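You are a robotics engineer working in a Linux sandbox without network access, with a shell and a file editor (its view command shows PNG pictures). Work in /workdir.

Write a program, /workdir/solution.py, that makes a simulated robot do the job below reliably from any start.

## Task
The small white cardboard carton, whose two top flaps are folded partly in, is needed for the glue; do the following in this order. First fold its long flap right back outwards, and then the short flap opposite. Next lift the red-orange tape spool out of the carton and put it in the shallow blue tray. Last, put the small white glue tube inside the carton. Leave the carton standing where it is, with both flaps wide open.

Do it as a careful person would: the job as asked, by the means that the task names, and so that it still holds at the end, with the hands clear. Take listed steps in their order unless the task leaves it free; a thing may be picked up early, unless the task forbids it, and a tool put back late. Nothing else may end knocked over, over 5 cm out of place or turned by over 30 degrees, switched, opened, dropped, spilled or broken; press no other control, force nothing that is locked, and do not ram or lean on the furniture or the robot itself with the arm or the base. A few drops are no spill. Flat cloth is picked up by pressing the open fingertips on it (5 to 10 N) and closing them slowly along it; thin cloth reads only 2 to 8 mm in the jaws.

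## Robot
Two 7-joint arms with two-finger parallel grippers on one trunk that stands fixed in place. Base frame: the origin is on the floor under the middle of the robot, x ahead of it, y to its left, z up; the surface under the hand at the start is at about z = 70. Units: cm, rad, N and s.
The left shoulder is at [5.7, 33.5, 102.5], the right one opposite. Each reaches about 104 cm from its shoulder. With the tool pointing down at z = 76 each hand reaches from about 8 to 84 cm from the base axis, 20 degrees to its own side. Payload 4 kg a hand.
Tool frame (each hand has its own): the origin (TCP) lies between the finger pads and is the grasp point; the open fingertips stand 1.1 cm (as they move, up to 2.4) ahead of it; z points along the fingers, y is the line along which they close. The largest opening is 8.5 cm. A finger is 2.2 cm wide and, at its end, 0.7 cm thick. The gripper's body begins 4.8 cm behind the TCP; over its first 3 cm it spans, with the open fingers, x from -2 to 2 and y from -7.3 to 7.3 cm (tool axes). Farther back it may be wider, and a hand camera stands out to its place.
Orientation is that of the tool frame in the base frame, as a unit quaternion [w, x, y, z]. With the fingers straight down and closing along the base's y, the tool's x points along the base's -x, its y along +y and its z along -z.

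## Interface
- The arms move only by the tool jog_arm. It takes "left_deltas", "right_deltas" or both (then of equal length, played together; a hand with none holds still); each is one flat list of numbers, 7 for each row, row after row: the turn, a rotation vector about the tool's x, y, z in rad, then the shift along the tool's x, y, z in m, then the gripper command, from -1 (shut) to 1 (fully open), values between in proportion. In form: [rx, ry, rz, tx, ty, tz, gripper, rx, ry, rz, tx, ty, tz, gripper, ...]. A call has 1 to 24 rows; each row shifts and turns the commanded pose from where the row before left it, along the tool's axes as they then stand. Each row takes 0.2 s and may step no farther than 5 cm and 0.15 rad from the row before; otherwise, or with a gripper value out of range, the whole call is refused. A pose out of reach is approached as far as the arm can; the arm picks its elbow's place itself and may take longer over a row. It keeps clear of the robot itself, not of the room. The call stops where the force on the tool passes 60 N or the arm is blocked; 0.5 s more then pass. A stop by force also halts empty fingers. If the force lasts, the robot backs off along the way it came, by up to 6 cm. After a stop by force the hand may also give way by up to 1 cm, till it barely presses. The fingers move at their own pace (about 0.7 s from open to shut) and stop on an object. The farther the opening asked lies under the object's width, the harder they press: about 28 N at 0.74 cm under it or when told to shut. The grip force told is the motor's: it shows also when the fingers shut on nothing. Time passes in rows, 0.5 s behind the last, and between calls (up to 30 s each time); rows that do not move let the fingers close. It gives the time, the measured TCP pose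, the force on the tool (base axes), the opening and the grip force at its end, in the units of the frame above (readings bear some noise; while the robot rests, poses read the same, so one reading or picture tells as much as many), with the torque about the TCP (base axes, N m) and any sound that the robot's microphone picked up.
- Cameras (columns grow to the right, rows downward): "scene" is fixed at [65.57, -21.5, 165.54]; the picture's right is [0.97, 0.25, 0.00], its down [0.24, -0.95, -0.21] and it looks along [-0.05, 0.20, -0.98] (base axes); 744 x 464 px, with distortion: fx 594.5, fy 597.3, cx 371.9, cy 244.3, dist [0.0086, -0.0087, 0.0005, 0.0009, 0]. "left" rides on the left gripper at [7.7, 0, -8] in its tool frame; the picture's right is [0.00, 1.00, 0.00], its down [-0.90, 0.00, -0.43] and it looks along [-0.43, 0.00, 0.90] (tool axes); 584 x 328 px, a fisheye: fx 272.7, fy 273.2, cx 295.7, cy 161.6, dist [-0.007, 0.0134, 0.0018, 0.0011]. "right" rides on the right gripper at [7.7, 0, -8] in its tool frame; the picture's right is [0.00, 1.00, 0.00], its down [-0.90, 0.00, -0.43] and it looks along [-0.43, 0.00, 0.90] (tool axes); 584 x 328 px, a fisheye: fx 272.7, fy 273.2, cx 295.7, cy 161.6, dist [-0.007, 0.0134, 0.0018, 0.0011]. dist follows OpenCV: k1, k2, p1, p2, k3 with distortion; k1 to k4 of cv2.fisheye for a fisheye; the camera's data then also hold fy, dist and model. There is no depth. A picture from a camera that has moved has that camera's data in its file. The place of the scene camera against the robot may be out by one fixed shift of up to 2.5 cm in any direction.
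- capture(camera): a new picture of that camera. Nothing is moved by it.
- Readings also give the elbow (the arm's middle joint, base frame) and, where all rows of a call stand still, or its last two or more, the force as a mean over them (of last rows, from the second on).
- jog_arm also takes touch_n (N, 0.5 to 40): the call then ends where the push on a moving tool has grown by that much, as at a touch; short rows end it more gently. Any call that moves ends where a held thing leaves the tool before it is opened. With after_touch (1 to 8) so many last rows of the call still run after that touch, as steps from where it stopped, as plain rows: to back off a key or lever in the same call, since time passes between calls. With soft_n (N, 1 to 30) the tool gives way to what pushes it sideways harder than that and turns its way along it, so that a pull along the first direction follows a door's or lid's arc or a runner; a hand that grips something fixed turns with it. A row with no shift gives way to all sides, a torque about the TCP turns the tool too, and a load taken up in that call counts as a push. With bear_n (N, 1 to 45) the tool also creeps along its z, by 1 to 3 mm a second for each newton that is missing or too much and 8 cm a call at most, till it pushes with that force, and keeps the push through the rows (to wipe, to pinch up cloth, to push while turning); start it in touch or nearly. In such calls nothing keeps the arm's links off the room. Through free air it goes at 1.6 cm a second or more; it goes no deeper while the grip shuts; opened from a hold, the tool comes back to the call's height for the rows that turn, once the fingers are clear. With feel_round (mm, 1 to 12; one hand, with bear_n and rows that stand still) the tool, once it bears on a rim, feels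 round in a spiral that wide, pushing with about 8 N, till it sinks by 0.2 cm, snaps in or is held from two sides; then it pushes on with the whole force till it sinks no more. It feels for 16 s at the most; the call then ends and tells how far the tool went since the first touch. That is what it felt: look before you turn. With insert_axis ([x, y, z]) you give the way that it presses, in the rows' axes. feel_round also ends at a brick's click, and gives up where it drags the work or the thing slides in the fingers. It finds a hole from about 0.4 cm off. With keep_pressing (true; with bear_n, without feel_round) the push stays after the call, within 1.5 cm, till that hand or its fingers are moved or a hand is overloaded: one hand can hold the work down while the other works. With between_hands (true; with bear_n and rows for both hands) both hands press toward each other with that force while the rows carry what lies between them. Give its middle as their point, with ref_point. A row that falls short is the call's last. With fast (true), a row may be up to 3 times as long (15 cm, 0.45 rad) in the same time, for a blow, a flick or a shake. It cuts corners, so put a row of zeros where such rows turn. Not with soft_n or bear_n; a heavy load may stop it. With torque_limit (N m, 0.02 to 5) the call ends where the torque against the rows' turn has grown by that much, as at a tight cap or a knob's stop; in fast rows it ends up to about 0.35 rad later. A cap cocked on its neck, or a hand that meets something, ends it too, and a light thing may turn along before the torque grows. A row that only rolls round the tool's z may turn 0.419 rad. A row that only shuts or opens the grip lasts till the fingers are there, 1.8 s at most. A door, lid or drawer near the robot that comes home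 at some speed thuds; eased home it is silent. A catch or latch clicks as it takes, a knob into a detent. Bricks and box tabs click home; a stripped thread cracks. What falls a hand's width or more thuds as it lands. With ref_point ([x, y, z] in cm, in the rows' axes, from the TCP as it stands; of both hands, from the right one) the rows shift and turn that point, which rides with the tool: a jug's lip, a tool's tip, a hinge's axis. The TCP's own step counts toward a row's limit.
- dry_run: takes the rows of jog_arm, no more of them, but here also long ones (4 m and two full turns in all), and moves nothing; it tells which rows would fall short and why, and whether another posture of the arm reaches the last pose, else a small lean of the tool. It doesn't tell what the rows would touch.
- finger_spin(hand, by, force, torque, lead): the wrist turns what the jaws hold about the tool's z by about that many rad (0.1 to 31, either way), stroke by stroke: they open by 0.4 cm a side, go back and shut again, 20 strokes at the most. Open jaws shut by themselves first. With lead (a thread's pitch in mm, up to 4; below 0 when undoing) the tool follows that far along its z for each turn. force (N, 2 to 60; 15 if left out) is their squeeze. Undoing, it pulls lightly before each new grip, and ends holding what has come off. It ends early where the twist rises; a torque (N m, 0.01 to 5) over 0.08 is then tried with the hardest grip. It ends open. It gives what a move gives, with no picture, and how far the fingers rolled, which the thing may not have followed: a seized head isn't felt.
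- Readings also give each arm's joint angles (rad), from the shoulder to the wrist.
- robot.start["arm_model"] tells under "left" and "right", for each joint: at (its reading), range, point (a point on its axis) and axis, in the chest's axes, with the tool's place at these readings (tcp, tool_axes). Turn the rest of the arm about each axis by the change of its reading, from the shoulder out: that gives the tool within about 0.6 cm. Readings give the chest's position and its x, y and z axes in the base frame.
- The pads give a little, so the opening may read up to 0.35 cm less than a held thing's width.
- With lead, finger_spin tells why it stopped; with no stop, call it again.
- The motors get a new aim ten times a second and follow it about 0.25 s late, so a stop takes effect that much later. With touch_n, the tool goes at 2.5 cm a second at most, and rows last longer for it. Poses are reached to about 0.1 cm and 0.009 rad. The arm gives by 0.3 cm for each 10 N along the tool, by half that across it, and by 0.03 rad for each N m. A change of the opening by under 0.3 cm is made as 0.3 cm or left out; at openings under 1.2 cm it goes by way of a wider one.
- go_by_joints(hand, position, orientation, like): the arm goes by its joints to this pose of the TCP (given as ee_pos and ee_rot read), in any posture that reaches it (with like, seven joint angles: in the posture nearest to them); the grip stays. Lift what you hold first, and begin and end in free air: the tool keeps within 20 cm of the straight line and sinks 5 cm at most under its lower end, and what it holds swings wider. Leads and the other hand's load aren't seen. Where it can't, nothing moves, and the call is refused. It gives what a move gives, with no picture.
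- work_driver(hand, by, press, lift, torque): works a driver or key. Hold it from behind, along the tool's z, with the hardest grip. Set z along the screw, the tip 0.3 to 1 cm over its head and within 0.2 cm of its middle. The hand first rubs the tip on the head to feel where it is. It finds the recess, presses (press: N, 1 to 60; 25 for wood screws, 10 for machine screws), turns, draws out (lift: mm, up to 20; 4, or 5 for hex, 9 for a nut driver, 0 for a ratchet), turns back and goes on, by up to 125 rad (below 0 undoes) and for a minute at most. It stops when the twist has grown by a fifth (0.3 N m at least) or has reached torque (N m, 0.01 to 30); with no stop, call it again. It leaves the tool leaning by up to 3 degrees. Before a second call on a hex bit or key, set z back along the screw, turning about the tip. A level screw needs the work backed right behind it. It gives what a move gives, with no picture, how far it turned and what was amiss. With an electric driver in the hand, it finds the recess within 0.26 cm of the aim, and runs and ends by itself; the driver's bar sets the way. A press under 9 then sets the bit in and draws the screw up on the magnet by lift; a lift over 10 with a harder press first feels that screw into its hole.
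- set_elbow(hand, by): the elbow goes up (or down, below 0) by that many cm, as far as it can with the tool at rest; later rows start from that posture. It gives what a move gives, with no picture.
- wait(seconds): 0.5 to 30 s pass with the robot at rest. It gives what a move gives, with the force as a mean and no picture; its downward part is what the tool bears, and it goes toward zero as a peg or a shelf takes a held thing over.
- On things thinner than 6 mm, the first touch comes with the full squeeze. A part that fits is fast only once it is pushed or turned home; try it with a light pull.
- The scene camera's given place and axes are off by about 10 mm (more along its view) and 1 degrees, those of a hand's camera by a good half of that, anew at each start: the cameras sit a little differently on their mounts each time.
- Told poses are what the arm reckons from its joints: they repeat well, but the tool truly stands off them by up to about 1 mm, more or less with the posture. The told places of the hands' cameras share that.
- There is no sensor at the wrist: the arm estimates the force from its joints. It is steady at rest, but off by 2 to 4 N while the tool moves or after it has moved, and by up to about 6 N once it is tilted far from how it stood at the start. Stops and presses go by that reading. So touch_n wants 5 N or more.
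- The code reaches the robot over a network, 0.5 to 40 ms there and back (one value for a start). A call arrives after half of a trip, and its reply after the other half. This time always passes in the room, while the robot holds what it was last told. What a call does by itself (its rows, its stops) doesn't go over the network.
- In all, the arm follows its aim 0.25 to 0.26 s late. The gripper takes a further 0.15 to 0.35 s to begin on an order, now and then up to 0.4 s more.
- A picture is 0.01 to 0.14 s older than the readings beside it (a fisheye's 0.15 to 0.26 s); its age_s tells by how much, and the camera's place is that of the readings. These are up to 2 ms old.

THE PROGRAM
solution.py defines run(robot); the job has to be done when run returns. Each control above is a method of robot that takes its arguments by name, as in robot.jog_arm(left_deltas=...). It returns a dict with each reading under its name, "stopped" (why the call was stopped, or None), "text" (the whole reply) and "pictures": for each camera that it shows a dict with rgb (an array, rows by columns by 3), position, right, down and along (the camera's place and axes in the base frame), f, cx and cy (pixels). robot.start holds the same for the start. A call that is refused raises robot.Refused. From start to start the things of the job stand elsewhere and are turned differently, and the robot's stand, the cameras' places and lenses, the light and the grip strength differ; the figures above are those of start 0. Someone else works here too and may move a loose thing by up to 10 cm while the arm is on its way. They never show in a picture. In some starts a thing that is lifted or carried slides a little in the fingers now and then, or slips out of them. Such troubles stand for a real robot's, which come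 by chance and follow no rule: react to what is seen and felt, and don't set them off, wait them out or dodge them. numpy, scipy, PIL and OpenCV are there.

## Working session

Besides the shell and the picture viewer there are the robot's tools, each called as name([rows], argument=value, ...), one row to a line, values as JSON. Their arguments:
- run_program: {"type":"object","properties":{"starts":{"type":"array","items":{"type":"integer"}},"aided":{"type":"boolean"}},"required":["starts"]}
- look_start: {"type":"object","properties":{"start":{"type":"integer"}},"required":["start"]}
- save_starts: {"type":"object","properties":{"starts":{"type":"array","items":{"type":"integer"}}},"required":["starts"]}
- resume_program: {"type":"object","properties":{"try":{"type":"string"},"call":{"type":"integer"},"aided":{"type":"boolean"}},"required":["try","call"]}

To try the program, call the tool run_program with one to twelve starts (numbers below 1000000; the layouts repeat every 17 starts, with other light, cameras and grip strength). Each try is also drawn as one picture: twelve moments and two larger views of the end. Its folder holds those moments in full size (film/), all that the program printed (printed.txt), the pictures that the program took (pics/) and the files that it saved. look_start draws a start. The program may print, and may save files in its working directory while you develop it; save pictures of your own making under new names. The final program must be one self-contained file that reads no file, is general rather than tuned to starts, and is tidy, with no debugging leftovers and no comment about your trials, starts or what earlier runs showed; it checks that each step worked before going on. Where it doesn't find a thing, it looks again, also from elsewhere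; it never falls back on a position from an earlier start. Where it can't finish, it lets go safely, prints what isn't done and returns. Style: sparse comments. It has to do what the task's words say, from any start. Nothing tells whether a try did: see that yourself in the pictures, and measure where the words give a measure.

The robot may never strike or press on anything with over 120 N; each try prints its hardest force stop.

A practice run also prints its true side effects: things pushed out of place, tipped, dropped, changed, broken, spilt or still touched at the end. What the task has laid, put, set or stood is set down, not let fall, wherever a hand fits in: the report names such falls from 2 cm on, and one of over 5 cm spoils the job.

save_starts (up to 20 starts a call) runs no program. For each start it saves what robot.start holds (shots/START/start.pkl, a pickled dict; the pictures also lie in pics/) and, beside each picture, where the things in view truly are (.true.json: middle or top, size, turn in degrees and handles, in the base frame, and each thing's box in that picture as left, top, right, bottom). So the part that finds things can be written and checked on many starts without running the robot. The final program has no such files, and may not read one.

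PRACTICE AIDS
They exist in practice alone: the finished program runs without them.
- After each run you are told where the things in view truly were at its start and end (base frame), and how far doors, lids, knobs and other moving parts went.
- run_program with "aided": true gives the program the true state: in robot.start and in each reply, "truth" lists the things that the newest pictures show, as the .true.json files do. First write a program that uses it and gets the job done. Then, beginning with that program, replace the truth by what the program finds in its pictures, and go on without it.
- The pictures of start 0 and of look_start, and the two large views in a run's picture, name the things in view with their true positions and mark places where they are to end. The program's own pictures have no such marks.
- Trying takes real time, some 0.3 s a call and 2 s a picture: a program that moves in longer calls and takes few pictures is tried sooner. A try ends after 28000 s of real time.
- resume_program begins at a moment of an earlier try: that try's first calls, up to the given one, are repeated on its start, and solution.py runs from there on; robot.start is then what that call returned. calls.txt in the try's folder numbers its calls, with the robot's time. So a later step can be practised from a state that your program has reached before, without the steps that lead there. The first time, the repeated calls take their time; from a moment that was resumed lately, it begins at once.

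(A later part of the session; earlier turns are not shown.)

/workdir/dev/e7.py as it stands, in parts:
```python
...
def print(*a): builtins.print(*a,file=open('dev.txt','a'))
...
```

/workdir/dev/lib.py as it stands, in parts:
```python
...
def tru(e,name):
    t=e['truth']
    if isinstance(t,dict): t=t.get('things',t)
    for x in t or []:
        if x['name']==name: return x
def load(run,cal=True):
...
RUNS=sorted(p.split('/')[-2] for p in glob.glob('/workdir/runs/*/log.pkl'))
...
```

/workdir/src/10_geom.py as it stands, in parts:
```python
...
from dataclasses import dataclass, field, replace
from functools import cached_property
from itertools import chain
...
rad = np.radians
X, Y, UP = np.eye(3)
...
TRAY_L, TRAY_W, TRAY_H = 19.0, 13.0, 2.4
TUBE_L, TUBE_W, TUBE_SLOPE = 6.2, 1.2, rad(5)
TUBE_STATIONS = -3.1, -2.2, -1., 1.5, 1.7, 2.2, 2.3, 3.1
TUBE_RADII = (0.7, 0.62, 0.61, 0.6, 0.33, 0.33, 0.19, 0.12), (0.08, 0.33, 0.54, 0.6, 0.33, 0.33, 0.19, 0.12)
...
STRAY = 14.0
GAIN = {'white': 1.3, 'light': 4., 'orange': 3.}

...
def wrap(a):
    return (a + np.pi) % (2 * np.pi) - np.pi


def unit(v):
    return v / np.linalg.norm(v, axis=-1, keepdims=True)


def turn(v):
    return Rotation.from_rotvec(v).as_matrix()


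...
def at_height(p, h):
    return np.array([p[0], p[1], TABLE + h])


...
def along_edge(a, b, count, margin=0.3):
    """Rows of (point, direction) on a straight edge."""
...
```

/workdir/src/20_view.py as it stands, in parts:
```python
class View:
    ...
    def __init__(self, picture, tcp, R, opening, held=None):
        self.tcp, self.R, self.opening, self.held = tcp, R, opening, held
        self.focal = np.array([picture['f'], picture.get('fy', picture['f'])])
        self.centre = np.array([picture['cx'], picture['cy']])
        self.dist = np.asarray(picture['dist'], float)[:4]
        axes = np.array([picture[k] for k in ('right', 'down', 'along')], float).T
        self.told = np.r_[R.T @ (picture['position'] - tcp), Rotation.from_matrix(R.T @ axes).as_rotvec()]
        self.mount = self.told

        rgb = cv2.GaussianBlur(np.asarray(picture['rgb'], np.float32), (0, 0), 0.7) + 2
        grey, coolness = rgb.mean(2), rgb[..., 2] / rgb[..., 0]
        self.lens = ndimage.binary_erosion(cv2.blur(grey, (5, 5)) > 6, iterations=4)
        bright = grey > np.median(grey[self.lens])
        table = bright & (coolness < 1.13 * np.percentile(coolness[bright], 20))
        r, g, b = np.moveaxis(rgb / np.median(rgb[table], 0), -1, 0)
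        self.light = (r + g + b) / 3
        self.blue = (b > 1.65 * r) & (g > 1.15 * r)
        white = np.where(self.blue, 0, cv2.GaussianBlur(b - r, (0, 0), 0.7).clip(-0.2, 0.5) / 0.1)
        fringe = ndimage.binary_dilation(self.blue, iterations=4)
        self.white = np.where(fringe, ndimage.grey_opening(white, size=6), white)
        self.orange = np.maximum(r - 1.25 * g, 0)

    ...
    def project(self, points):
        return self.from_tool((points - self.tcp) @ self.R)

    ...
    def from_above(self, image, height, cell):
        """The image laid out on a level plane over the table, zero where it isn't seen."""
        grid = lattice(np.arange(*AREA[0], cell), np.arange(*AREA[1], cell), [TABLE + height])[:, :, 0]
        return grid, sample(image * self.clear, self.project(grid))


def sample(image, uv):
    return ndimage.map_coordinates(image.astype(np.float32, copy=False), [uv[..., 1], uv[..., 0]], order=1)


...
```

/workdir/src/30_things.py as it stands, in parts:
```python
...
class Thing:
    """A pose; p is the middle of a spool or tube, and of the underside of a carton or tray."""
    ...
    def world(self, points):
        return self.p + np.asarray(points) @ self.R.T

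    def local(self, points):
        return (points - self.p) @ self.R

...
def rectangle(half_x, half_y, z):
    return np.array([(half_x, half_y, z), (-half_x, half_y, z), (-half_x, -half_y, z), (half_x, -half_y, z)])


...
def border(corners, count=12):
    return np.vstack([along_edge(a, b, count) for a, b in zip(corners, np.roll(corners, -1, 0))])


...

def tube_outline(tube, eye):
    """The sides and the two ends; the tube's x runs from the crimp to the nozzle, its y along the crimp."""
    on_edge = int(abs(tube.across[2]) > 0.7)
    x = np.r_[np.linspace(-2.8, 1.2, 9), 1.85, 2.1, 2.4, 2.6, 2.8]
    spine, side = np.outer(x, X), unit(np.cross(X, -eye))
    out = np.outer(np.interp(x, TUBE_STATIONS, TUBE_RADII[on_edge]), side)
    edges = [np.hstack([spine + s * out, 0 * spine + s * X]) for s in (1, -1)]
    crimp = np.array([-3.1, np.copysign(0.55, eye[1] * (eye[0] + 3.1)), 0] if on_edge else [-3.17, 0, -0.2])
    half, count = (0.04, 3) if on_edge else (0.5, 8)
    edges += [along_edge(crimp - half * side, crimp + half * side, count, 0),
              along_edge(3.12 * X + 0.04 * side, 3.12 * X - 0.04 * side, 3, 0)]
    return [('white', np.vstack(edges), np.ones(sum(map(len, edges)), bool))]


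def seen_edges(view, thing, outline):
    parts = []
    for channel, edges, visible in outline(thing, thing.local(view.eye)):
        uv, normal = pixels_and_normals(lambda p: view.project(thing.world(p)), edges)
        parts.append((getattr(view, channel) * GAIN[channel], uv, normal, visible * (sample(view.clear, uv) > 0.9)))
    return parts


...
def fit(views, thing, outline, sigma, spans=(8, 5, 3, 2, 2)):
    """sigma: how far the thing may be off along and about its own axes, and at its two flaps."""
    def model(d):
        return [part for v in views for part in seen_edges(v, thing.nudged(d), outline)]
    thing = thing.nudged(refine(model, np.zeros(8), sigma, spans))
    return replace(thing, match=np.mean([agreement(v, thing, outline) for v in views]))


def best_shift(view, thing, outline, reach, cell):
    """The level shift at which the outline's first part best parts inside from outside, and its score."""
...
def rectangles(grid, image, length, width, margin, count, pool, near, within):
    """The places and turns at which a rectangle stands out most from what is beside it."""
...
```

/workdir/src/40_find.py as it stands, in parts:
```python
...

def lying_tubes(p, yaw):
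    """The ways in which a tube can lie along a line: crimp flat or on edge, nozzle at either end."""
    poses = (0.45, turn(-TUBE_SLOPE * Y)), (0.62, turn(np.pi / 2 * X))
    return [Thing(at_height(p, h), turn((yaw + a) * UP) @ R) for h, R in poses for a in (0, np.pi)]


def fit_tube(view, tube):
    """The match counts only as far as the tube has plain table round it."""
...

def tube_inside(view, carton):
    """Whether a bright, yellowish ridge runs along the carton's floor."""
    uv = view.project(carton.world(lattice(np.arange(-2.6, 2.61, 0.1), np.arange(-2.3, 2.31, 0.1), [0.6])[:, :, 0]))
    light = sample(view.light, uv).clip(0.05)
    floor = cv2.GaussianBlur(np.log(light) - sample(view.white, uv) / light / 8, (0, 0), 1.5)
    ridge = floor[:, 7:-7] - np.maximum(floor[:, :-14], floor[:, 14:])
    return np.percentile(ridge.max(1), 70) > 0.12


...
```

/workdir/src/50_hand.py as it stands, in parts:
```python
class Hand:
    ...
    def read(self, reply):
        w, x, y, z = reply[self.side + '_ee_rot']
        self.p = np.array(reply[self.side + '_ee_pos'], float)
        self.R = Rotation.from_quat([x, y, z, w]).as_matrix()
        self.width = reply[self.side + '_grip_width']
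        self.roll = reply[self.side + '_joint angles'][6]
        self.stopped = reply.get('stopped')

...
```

View /workdir/v/a.png

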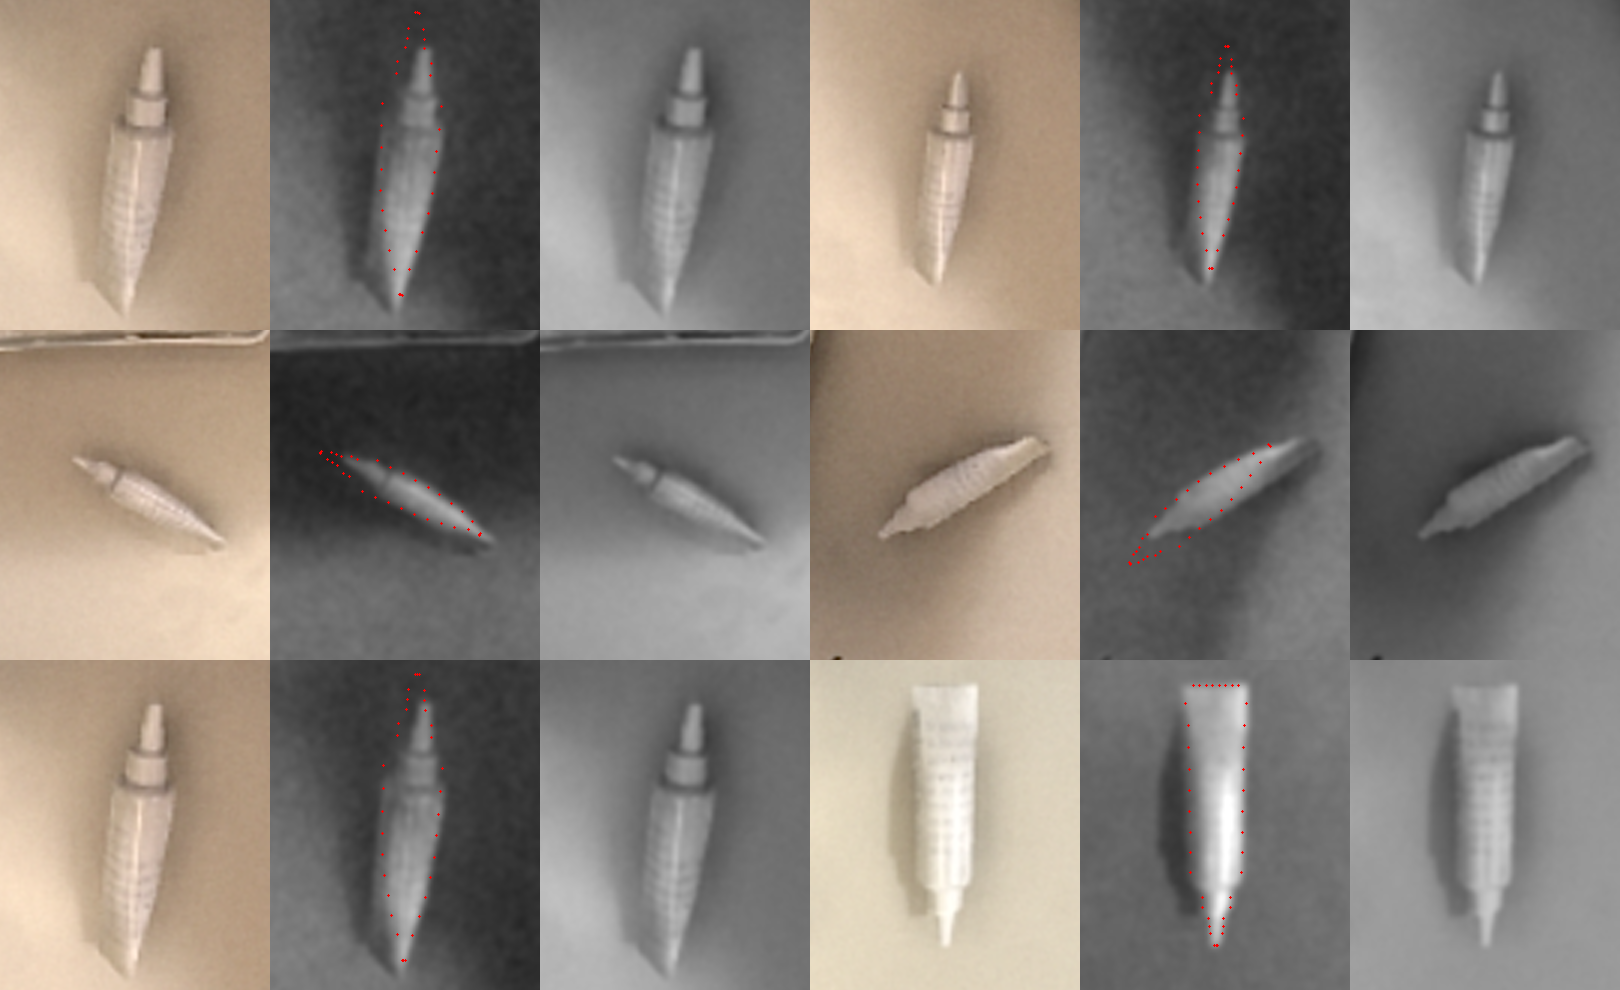

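```bash
cd /workdir && python3 - <<'E'
s=open('src/30_things.py').read()
a=s.index('def tube_outline'); b=s.index('def seen_edges')
s=s[:a]+'''def tube_outline(tube, eye, roll):
    """The tube's x runs from the crimp to the nozzle; roll is the crimp's turn out of the level."""
    side, crimp = unit(np.cross(X, -eye)), np.array([0, np.cos(roll), np.sin(roll)])
    facing = crimp @ side
    x = np.r_[np.linspace(-2.8, 1.2, 9), 1.8, 2.0, 2.35, 2.5, 2.65, 2.8, 2.95]
    wide, thin = (np.interp(x, TUBE_STATIONS, radii) for radii in TUBE_RADII)
    spine, out = np.outer(x, X), np.outer(np.hypot(wide * facing, thin * np.sqrt(1.001 - facing ** 2)), side)
    edges = [np.hstack([spine + s * out, 0 * spine + s * X]) for s in (1, -1)]
    edges += [along_edge(x * X + (y + 0.04) * side, x * X + (y - 0.04) * side, count, 0)
              for x, y, count in ((3.12, 0, 4), (1.57, 0.46, 2), (1.57, -0.46, 2))]
    if abs(facing) > 0.5:
        half = np.copysign(0.5, facing) * crimp
        edges.append(along_edge(-3.17 * X - half, -3.17 * X + half, 6, 0))
    edges = np.vstack(edges)
    return [('pale', edges, np.ones(len(edges), bool))]


'''+s[b:]
open('src/30_things.py','w').write(s)
s=open('src/40_find.py').read()
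a=s.index('def lying_tubes'); b=s.index('def tube_inside')
s=s[:a]+'''def fit_tube(view, spot, yaw, roll):
    """The match counts only as far as the tube has plain table round it."""
    slope, outline = (0.57 - 0.65 * np.sin(roll)) / 4.6, partial(tube_outline, roll=roll)
    turns = [Thing(at_height(spot, 0.57 - 1.5 * slope), turn((yaw + a) * UP) @ turn(-slope * Y))
             for a in rad(np.arange(-15, 16, 5))]
    tube = max((best_shift(view, t, outline, 1.65, 0.15) for t in turns), key=lambda e: e[0])[1]
    tube = fit([view], tube, outline, [0.4, 0.2, 0, 0, 0, 0.08, 0, 0], (4, 3, 2))
    uv = view.project(tube.world(border(rectangle(TUBE_L / 2 + 0.8, TUBE_W / 2 + 0.7, 0))[:, :3]))
    white = sample(view.white, uv)
    plain = (sample(view.clear, uv) > 0.9) & (abs(white - np.median(white).clip(-0.8, 0.4)) < 0.8)
    return replace(tube, match=tube.match * plain.mean() ** 2)


def find_tubes(view, near, within):
    """Tubes lying on the table, the likeliest first."""
    grid, white = view.from_above(view.white.clip(-1.5, 1.5), 0.5, 0.25)
    found = []
    for spot in rectangles(grid, white, TUBE_L - 1.2, TUBE_W - 0.2, 1., 4, np.max, near, within):
        ways = [fit_tube(view, spot.p, spot.yaw + a, roll) for a in (0, np.pi) for roll in rad([0, 55, 90, 125])]
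        found.append(max(ways, key=lambda t: t.match))
        if found[-1].match > 0.85:
            break
    return sorted(found, key=lambda t: -t.match)


'''+s[b:]
open('src/40_find.py','w').write(s)
s=open('src/10_geom.py').read()
s=s.replace("import cached_property","import cached_property, partial").replace("GAIN = {'white': 1.3,","GAIN = {'white': 1.3, 'pale': 1.,").replace("TUBE_L, TUBE_W, TUBE_SLOPE = 6.2, 1.2, rad(5)","TUBE_L, TUBE_W = 6.2, 1.2")
open('src/10_geom.py','w').write(s)
s=open('src/20_view.py').read()
s=s.replace("        self.orange =","        self.pale = self.white + 3 * self.light\n        self.orange =")
open('src/20_view.py','w').write(s)
E
cat > dev/t28.py <<'E'
exec(open('/workdir/dev/lib.py').read())
import time
D=[]
for run in RUNS:
    if run>='012': continue
    for v in load(run):
        if v.tag in('tube_far','tube10','tube6'): v.clear; v.rgb=v.orange=None; D.append((v,tru(v.e,'white glue tube'))); v.e=None
V=load('013_start113')[13:23]
for a,b in ((1.3,0),(1,2),(1,4),(.7,5)):
    rows=[]
    for v,t in D:
        v.pale=a*v.white+b*v.light; t0=time.time()
        T=Thing(np.array(t['centre']),turn(rad(t['yaw'])*UP)); c=find_tubes(v,T.p,3)[0]
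        rows.append((*T.local(c.p)[:2],np.degrees(wrap(c.yaw-T.yaw)),c.p[2]-70,c.match,time.time()-t0))
    r=np.array(rows); print(a,b,'mean',r.mean(0),'std',r.std(0),'max',abs(r).max(0),'min match',np.sort(r[:,4])[:3])
    for v in V:
        v.pale=a*v.white+b*v.light; c=find_tubes(v,np.array([74.4,29.2,70]),3)[0]
        print('   (%.2f %.2f %.0f z%.2f m%.2f)'%(*c.p[:2],np.degrees(c.yaw),c.p[2]-70,c.match),end='')
    print()
E
python3 dev/t28.py
```

```text
1.3 0 mean [ 0.006  0.026 -0.172  0.384  0.913  1.074] std [0.069 0.052 0.351 0.012 0.088 0.227] max [0.13  0.154 1.226 0.399 1.    1.501] min match [0.669 0.758 0.79 ]
   (74.32 28.82 58 z0.56 m0.97)   (74.24 28.92 58 z0.37 m0.47)   (74.23 28.90 59 z0.60 m0.55)   (74.43 28.91 -120 z0.60 m0.87)   (74.34 28.82 58 z0.56 m0.98)   (74.37 28.88 59 z0.60 m0.95)   (74.32 28.78 58 z0.56 m0.98)   (74.28 28.97 -116 z0.56 m0.47)   (74.25 28.91 59 z0.60 m0.55)   (74.22 28.88 58 z0.38 m0.46)Traceback (most recent call last):
  File "/workdir/dev/t28.py", line 13, in <module>
    T=Thing(np.array(t['centre']),turn(rad(t['yaw'])*UP)); c=find_tubes(v,T.p,3)[0]
                                                             ~~~~~~~~~~^^^^^^^^^
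  File "sol", line 496, in find_tubes
  File "sol", line 484, in fit_tube
  File "sol", line 386, in fit
  File "sol", line 224, in refine
ValueError: operands could not be broadcast together with shapes (46,2) (40,2) 
```

```bash
cd /workdir && python3 - <<'E'
s=open('src/30_things.py').read()
s=s.replace('''    if abs(facing) > 0.5:
        half = np.copysign(0.5, facing) * crimp
        edges.append(along_edge(-3.17 * X - half, -3.17 * X + half, 6, 0))
    edges = np.vstack(edges)
    return [('pale', edges, np.ones(len(edges), bool))]''','''    half = np.copysign(0.5, facing) * crimp
    edges = np.vstack(edges + [along_edge(-3.17 * X - half, -3.17 * X + half, 6, 0)])
    return [('pale', edges, (edges[:, 0] > -3) | (abs(facing) > 0.5))]''')
open('src/30_things.py','w').write(s)
s=open('src/40_find.py').read()
s=s.replace("    return replace(tube, match=tube.match * plain.mean() ** 2)","    return replace(tube, match=tube.match * plain.mean() ** 2, flaps=np.array([tube.match, np.degrees(roll)]))")
open('src/40_find.py','w').write(s)
E
sed -i "s/print('   (%.2f %.2f %.0f z%.2f m%.2f)'%(\*c.p\[:2\],np.degrees(c.yaw),c.p\[2\]-70,c.match),end='')/print('   (%.2f %.2f %.0f a%.2f r%.0f m%.2f)'%(*c.p[:2],np.degrees(c.yaw),*c.flaps,c.match),end='')/" dev/t28.py; python3 dev/t28.py
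```

```text
1.3 0 mean [ 0.006  0.026 -0.172  0.384  0.913  1.201] std [0.069 0.052 0.351 0.012 0.088 0.239] max [0.13  0.154 1.226 0.399 1.    1.67 ] min match [0.669 0.758 0.79 ]
   (74.32 28.82 58 a0.97 r125 m0.97)   (74.24 28.92 58 a0.75 r0 m0.47)   (74.23 28.90 59 a0.80 r90 m0.55)   (74.43 28.91 -120 a0.87 r90 m0.87)   (74.34 28.82 58 a0.98 r125 m0.98)   (74.37 28.88 59 a0.95 r90 m0.95)   (74.32 28.78 58 a0.98 r125 m0.98)   (74.28 28.97 -116 a0.72 r55 m0.47)   (74.25 28.91 59 a0.83 r90 m0.55)   (74.22 28.88 58 a0.77 r0 m0.46)
1 2 mean [ 0.002  0.027 -0.127  0.4    0.907  1.194] std [0.065 0.048 0.42  0.053 0.087 0.243] max [0.127 0.142 0.921 0.598 1.    1.691] min match [0.631 0.761 0.775]
   (74.31 28.83 58 a1.00 r125 m1.00)   (74.20 28.81 59 a0.82 r90 m0.46)   (74.29 28.90 -119 a0.69 r90 m0.46)   (74.42 28.93 -120 a0.89 r90 m0.89)   (74.34 28.83 58 a1.00 r125 m1.00)   (74.35 28.87 59 a0.97 r90 m0.97)   (74.31 28.79 58 a1.00 r125 m1.00)   (74.27 28.90 58 a0.68 r0 m0.45)   (74.39 29.08 -119 a0.78 r90 m0.54)   (74.35 29.06 -116 a0.65 r125 m0.45)
1 4 mean [ 0.005  0.032 -0.194  0.405  0.908  1.161] std [0.065 0.048 0.573 0.056 0.087 0.222] max [0.129 0.14  2.222 0.596 1.    1.707] min match [0.631 0.717 0.761]
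   (74.31 28.83 58 a1.00 r125 m1.00)   (74.23 28.92 59 a0.72 r0 m0.45)   (74.28 28.92 -119 a0.75 r90 m0.50)   (74.42 28.94 -119 a0.88 r90 m0.88)   (74.34 28.83 58 a1.00 r125 m1.00)   (74.33 28.85 59 a0.97 r90 m0.97)   (74.31 28.79 58 a1.00 r125 m1.00)   (74.30 29.01 -116 a0.69 r55 m0.46)   (74.33 28.99 -119 a0.78 r90 m0.54)   (74.34 29.06 -116 a0.67 r125 m0.46)
0.7 5 mean [ 0.003  0.033 -0.195  0.41   0.9    1.075] std [0.062 0.048 0.641 0.063 0.091 0.213] max [0.13  0.144 2.18  0.596 1.    1.544] min match [0.631 0.696 0.761]
   (74.31 28.84 58 a1.00 r125 m1.00)   (74.19 28.80 59 a0.82 r90 m0.46)   (74.19 28.96 -116 a0.71 r55 m0.50)   (74.42 28.95 -119 a0.84 r90 m0.84)   (74.34 28.83 58 a1.00 r125 m1.00)   (74.30 28.84 58 a0.98 r125 m0.98)   (74.31 28.79 58 a1.00 r125 m1.00)   (74.24 29.12 -114 a0.66 r0 m0.46)   (74.40 29.11 -118 a0.82 r90 m0.57)   (74.34 29.06 -116 a0.67 r125 m0.46)
```

```bash
cd /workdir && ls && wc -l src/*.py && cat mk.sh && cat src/10_geom.py src/20_view.py
```

```text
dev
mk.sh
pics
runs
shots
solution.py
src
start0
summ.py
v
  124 src/10_geom.py
  135 src/20_view.py
  161 src/30_things.py
  112 src/40_find.py
  140 src/50_hand.py
   65 src/55_plans.py
  351 src/60_job.py
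 1088 total
#!/bin/sh
cd /workdir
if [ "$1" = final ]; then cat src/*.py > solution.py; else cat src/*.py dev/wrap.py "$@" > solution.py; fi
python3 -c "exec(open('solution.py').read())" && wc -l solution.py
"""Open the carton's flaps, move the tape spool to the blue tray, lay the glue tube in the carton.

Lengths are in cm and angles in rad. Things are found with the hand cameras, whose
mounts are first calibrated on the fingers that they see.
"""
from dataclasses import dataclass, field, replace
from functools import cached_property, partial
from itertools import chain

import cv2
import numpy as np
from scipy import ndimage
from scipy.spatial.transform import Rotation

rad = np.radians
X, Y, UP = np.eye(3)
DOWN = np.diag([-1., 1., -1.])
TABLE = 70.0
AREA = (35, 100), (-70, 70)

SHOULDER = {'left': np.array([6., 33., 102.5]), 'right': np.array([6., -33., 102.5])}
HAND_LENGTH = 30.95
STRETCH = 73.3
WIDE = 8.5
CRUISE = 18.0
POSTS = (72, 22), (72, -22), (60, 2), (80, -2), (56, 45), (56, -45), (76, 42), (76, -42)
FINGER_EDGES = [((-1.1, 0.05, -3.4), (-1.1, 0.05, -0.7), 27), ((-0.6, 0.047, 0), (0.6, 0.047, 0), 15),
                ((1.0, 0.1, -0.185), (1.0, 0.52, -0.18), 14), ((0.7, 1.393, -1.3), (0.7, 1.393, -3.1), 18),
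                ((1.3, 2.35, -4.66), (1.3, 2.65, -4.66), 10), ((1.3, 3.084, -5.2), (1.3, 2.962, -6.2), 12)]

BOX_L, BOX_W, BOX_H = 7.64, 5.1, 4.15
FLAP_NAME, FLAP_SIDE, FLAP_LENGTH = ('long flap', 'short flap'), (1, -1), (6.25, 4.02)
FLAP_TAPER = 0.03, 0.43
FOLDED_IN, FOLDED_OUT, WIDE_OPEN = rad(125), rad(4), rad(16)
MOUTH = 3.62, 2.39, 4.12
SPOOL_R, HOLE_R, SPOOL_H = 2.25, 1.2, 2.6
TRAY_L, TRAY_W, TRAY_H = 19.0, 13.0, 2.4
TUBE_L, TUBE_W = 6.2, 1.2
TUBE_STATIONS = -3.1, -2.2, -1., 1.5, 1.7, 2.2, 2.3, 3.1
TUBE_RADII = (0.7, 0.62, 0.61, 0.6, 0.33, 0.33, 0.19, 0.12), (0.08, 0.33, 0.54, 0.6, 0.33, 0.33, 0.19, 0.12)
CARRY = BOX_H + 1.25
STRAY = 14.0
GAIN = {'white': 1.3, 'pale': 1., 'light': 4., 'orange': 3.}


class Failed(Exception):
    pass


def wrap(a):
    return (a + np.pi) % (2 * np.pi) - np.pi


def unit(v):
    return v / np.linalg.norm(v, axis=-1, keepdims=True)


def turn(v):
    return Rotation.from_rotvec(v).as_matrix()


def heading(a):
    return np.array([np.cos(a), np.sin(a), 0.])


def azimuth(v):
    return np.arctan2(v[1], v[0])


def flat(v):
    return np.array([v[0], v[1], 0.])


def at_height(p, h):
    return np.array([p[0], p[1], TABLE + h])


def tool(yaw, lean=(0, 0, 0)):
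    return turn(lean) @ turn(yaw * UP) @ DOWN


def yaw_and_lean(R):
    axis = np.cross(-UP, R[:, 2])
    s = np.linalg.norm(axis)
    lean = axis / s * np.arctan2(s, -R[2, 2]) if s > 1e-9 else np.zeros(3)
    return azimuth((turn(-lean) @ R @ DOWN)[:, 0]), lean


def lean_sine(R):
    return np.hypot(*R[:2, 2])


def apart(p, q):
    return np.linalg.norm((p - q)[..., :2], axis=-1)


def tip_ahead(opening):
    """How far the fingertips stand ahead of the TCP."""
    return np.sqrt(5.75 ** 2 - (opening / 2 - 0.65) ** 2) - 3.37


def lattice(*axes):
    return np.stack(np.meshgrid(*axes, indexing='ij'), -1)


def along_edge(a, b, count, margin=0.3):
    """Rows of (point, direction) on a straight edge."""
    a, b = np.asarray(a, float), np.asarray(b, float)
    length = np.linalg.norm(b - a)
    s = np.linspace(margin, length - margin, count)[:, None]
    d = (b - a) / length
    return np.hstack([a + s * d, 0 * s + d])


def finger_parts(opening):
    """Corner points of the convex parts of both fingers, in the tool frame."""
    h, t = opening / 2, tip_ahead(opening)
    knee = np.array([6.2, -8.7]) if opening > 7 else np.array([5.6, -7.0])
    outlines = [(1.1, [(h, t), (h + .65, t), (h, t - 3.8), (h + .65, t - 3.8)]),
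                (0.7, [(h + .6, t - .6), (h + 1.35, t - .7), (h + 1.35, t - 4), (h + .6, t - 4)]),
                (1.4, [(h, t - 4), (h + 1.3, t - 3.8), (h + 3.0, t - 4.5), knee + (1.2, 0),
                       (0.7, -8), (max(h - 1.8, 0), t - 6)])]
    return [np.array([(x, s * y, z) for y, z in outline for x in (-half, half)])
            for half, outline in outlines for s in (1, -1)]


class View:
    """A hand camera's picture, with the tool pose at which it was taken."""

    def __init__(self, picture, tcp, R, opening, held=None):
        self.tcp, self.R, self.opening, self.held = tcp, R, opening, held
        self.focal = np.array([picture['f'], picture.get('fy', picture['f'])])
        self.centre = np.array([picture['cx'], picture['cy']])
        self.dist = np.asarray(picture['dist'], float)[:4]
        axes = np.array([picture[k] for k in ('right', 'down', 'along')], float).T
        self.told = np.r_[R.T @ (picture['position'] - tcp), Rotation.from_matrix(R.T @ axes).as_rotvec()]
        self.mount = self.told

        rgb = cv2.GaussianBlur(np.asarray(picture['rgb'], np.float32), (0, 0), 0.7) + 2
        grey, coolness = rgb.mean(2), rgb[..., 2] / rgb[..., 0]
        self.lens = ndimage.binary_erosion(cv2.blur(grey, (5, 5)) > 6, iterations=4)
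        bright = grey > np.median(grey[self.lens])
        table = bright & (coolness < 1.13 * np.percentile(coolness[bright], 20))
        r, g, b = np.moveaxis(rgb / np.median(rgb[table], 0), -1, 0)
        self.light = (r + g + b) / 3
        self.blue = (b > 1.65 * r) & (g > 1.15 * r)
        white = np.where(self.blue, 0, cv2.GaussianBlur(b - r, (0, 0), 0.7).clip(-0.2, 0.5) / 0.1)
        fringe = ndimage.binary_dilation(self.blue, iterations=4)
        self.white = np.where(fringe, ndimage.grey_opening(white, size=6), white)
        self.pale = self.white + 3 * self.light
        self.orange = np.maximum(r - 1.25 * g, 0)

    @property
    def eye(self):
        return self.tcp + self.R @ self.mount[:3]

    def from_tool(self, points, mount=None):
        mount = self.mount if mount is None else mount
        c = (points - mount[:3]) @ turn(mount[3:])
        r = np.hypot(c[..., 0], c[..., 1]) + 1e-12
        t = np.arctan2(r, c[..., 2])
        bent = t * np.polyval([*self.dist[::-1], 1], np.minimum(t, 1.4) ** 2)
        return c[..., :2] * (bent / r)[..., None] * self.focal + self.centre

    def project(self, points):
        return self.from_tool((points - self.tcp) @ self.R)

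    def cover(self, tool_points):
        pairs = (tool_points[:, None] + tool_points[None]).reshape(-1, 3) / 2
        hull = cv2.convexHull(np.clip(self.from_tool(pairs), -2000, 2000).astype(np.int32))
        return cv2.fillConvexPoly(np.zeros(self.light.shape, np.uint8), hull, 1) > 0

    def unhidden(self, parts):
        hidden = ndimage.binary_dilation(np.any([self.cover(p) for p in parts], 0), iterations=4)
        return (self.lens & ~hidden).astype(np.float32)

    @cached_property
    def clear(self):
        """Where neither the gripper nor its load hides the room."""
        return self.unhidden(finger_parts(self.opening) + ([] if self.held is None else [self.held]))

    def from_above(self, image, height, cell):
        """The image laid out on a level plane over the table, zero where it isn't seen."""
        grid = lattice(np.arange(*AREA[0], cell), np.arange(*AREA[1], cell), [TABLE + height])[:, :, 0]
        return grid, sample(image * self.clear, self.project(grid))


def sample(image, uv):
    return ndimage.map_coordinates(image.astype(np.float32, copy=False), [uv[..., 1], uv[..., 0]], order=1)


def pixels_and_normals(project, edges):
    uv = project(edges[..., :3])
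    t = unit(project(edges[..., :3] + 0.02 * edges[..., 3:]) - uv + 1e-9)
    return uv, np.stack([-t[..., 1], t[..., 0]], -1)


def nearest_rise(image, uv, normal, span):
    """The strongest rise near each pixel along its normal: how far off, and how high."""
    s = np.arange(-span - 3, span + 3.01, 0.5)
    profile = sample(image, uv[:, None] + s[:, None] * normal[:, None])
    slope = np.maximum(8 * ndimage.gaussian_filter1d(profile, 1.4, axis=1, order=1), 0)
    peak = (slope >= np.roll(slope, 1, 1)) & (slope >= np.roll(slope, -1, 1)) & (abs(s) <= span)
    k = np.argmax(peak * np.sqrt(slope) * np.exp(-0.5 * (s / span) ** 2), 1).clip(1, len(s) - 2)
    a, b, c = (slope[np.arange(len(k)), k + d] for d in (-1, 0, 1))
    return s[k] + 0.25 * np.clip((a - c) / np.minimum(a - 2 * b + c, -1e-9), -1, 1), b * peak.any(1)


def refine(model, guess, sigma, spans):
    """Fit parameters with a zero-mean prior, so that the model's edges lie on rises in the pictures.

    model(params) lists (image, pixels, normals, weights).
    """
    params, free = np.array(guess, float), np.flatnonzero(sigma)
    stiff = np.asarray(sigma, float)[free] ** -2

    def pixels(p):
        return np.vstack([part[1] for part in model(p)])
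    for span in spans:
        parts = model(params)
        uv, normal, seen = (np.concatenate([part[k] for part in parts]) for k in (1, 2, 3))
        miss, height = np.hstack([nearest_rise(*part[:3], span) for part in parts])
        weight = seen * np.minimum(height, 1) ** 2
        J = np.stack([np.sum((pixels(params + 1e-3 * e) - uv) * normal, 1) for e in np.eye(len(params))[free]], 1) * 1e3
        step = np.zeros(len(free))
        for _ in range(8):
            w = weight / (1 + ((miss - J @ step) / (0.25 * span)) ** 2)
            step = np.linalg.solve(J.T * w @ J + np.diag(stiff), J.T * w @ miss - stiff * params[free])
        params[free] += step
    return params


def finger_edges(opening):
    """Outline edges of the open fingers, directed so that their normals point out of them."""
    h, t = opening / 2, tip_ahead(opening)
    edges = []
    for side in (1, -1):
        for a, b, count in FINGER_EDGES:
            a, b = ([x, side * (h + y), t + z] for x, y, z in ((b, a) if side > 0 else (a, b)))
            edges.append(along_edge(a, b, count, 0))
    return np.vstack(edges)


def calibrate(views):
    """The camera's place on the tool that puts the fingers where the pictures show them."""
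    told = views[0].told
    pairs = [(v, finger_edges(v.opening)) for v in views]
    shifts = lattice(*[np.arange(-1.65, 1.66, 0.15)] * 3).reshape(-1, 3)
    score = 0
    for v, edges in pairs[-2:]:
        uv, normal = pixels_and_normals(lambda p: v.from_tool(p - shifts[:, None], told), edges[None, ::3])
        dim = np.log(cv2.GaussianBlur(v.light, (0, 0), 1.5).clip(0.15, 0.8))
        score += (sample(dim, uv + 3 * normal) - sample(dim, uv - 3 * normal)).clip(-0.7, 0.7).mean(1)

    def model(change):
        return [(v.light / 0.25, *pixels_and_normals(lambda p: v.from_tool(p, told + change), e), np.ones(len(e)))
                for v, e in pairs]
    guess = np.r_[shifts[np.argmax(score)], 0, 0, 0]
    return told + refine(model, guess, [0.5] * 3 + [0.008] * 3, (7, 4, 2.5, 2, 2))
```

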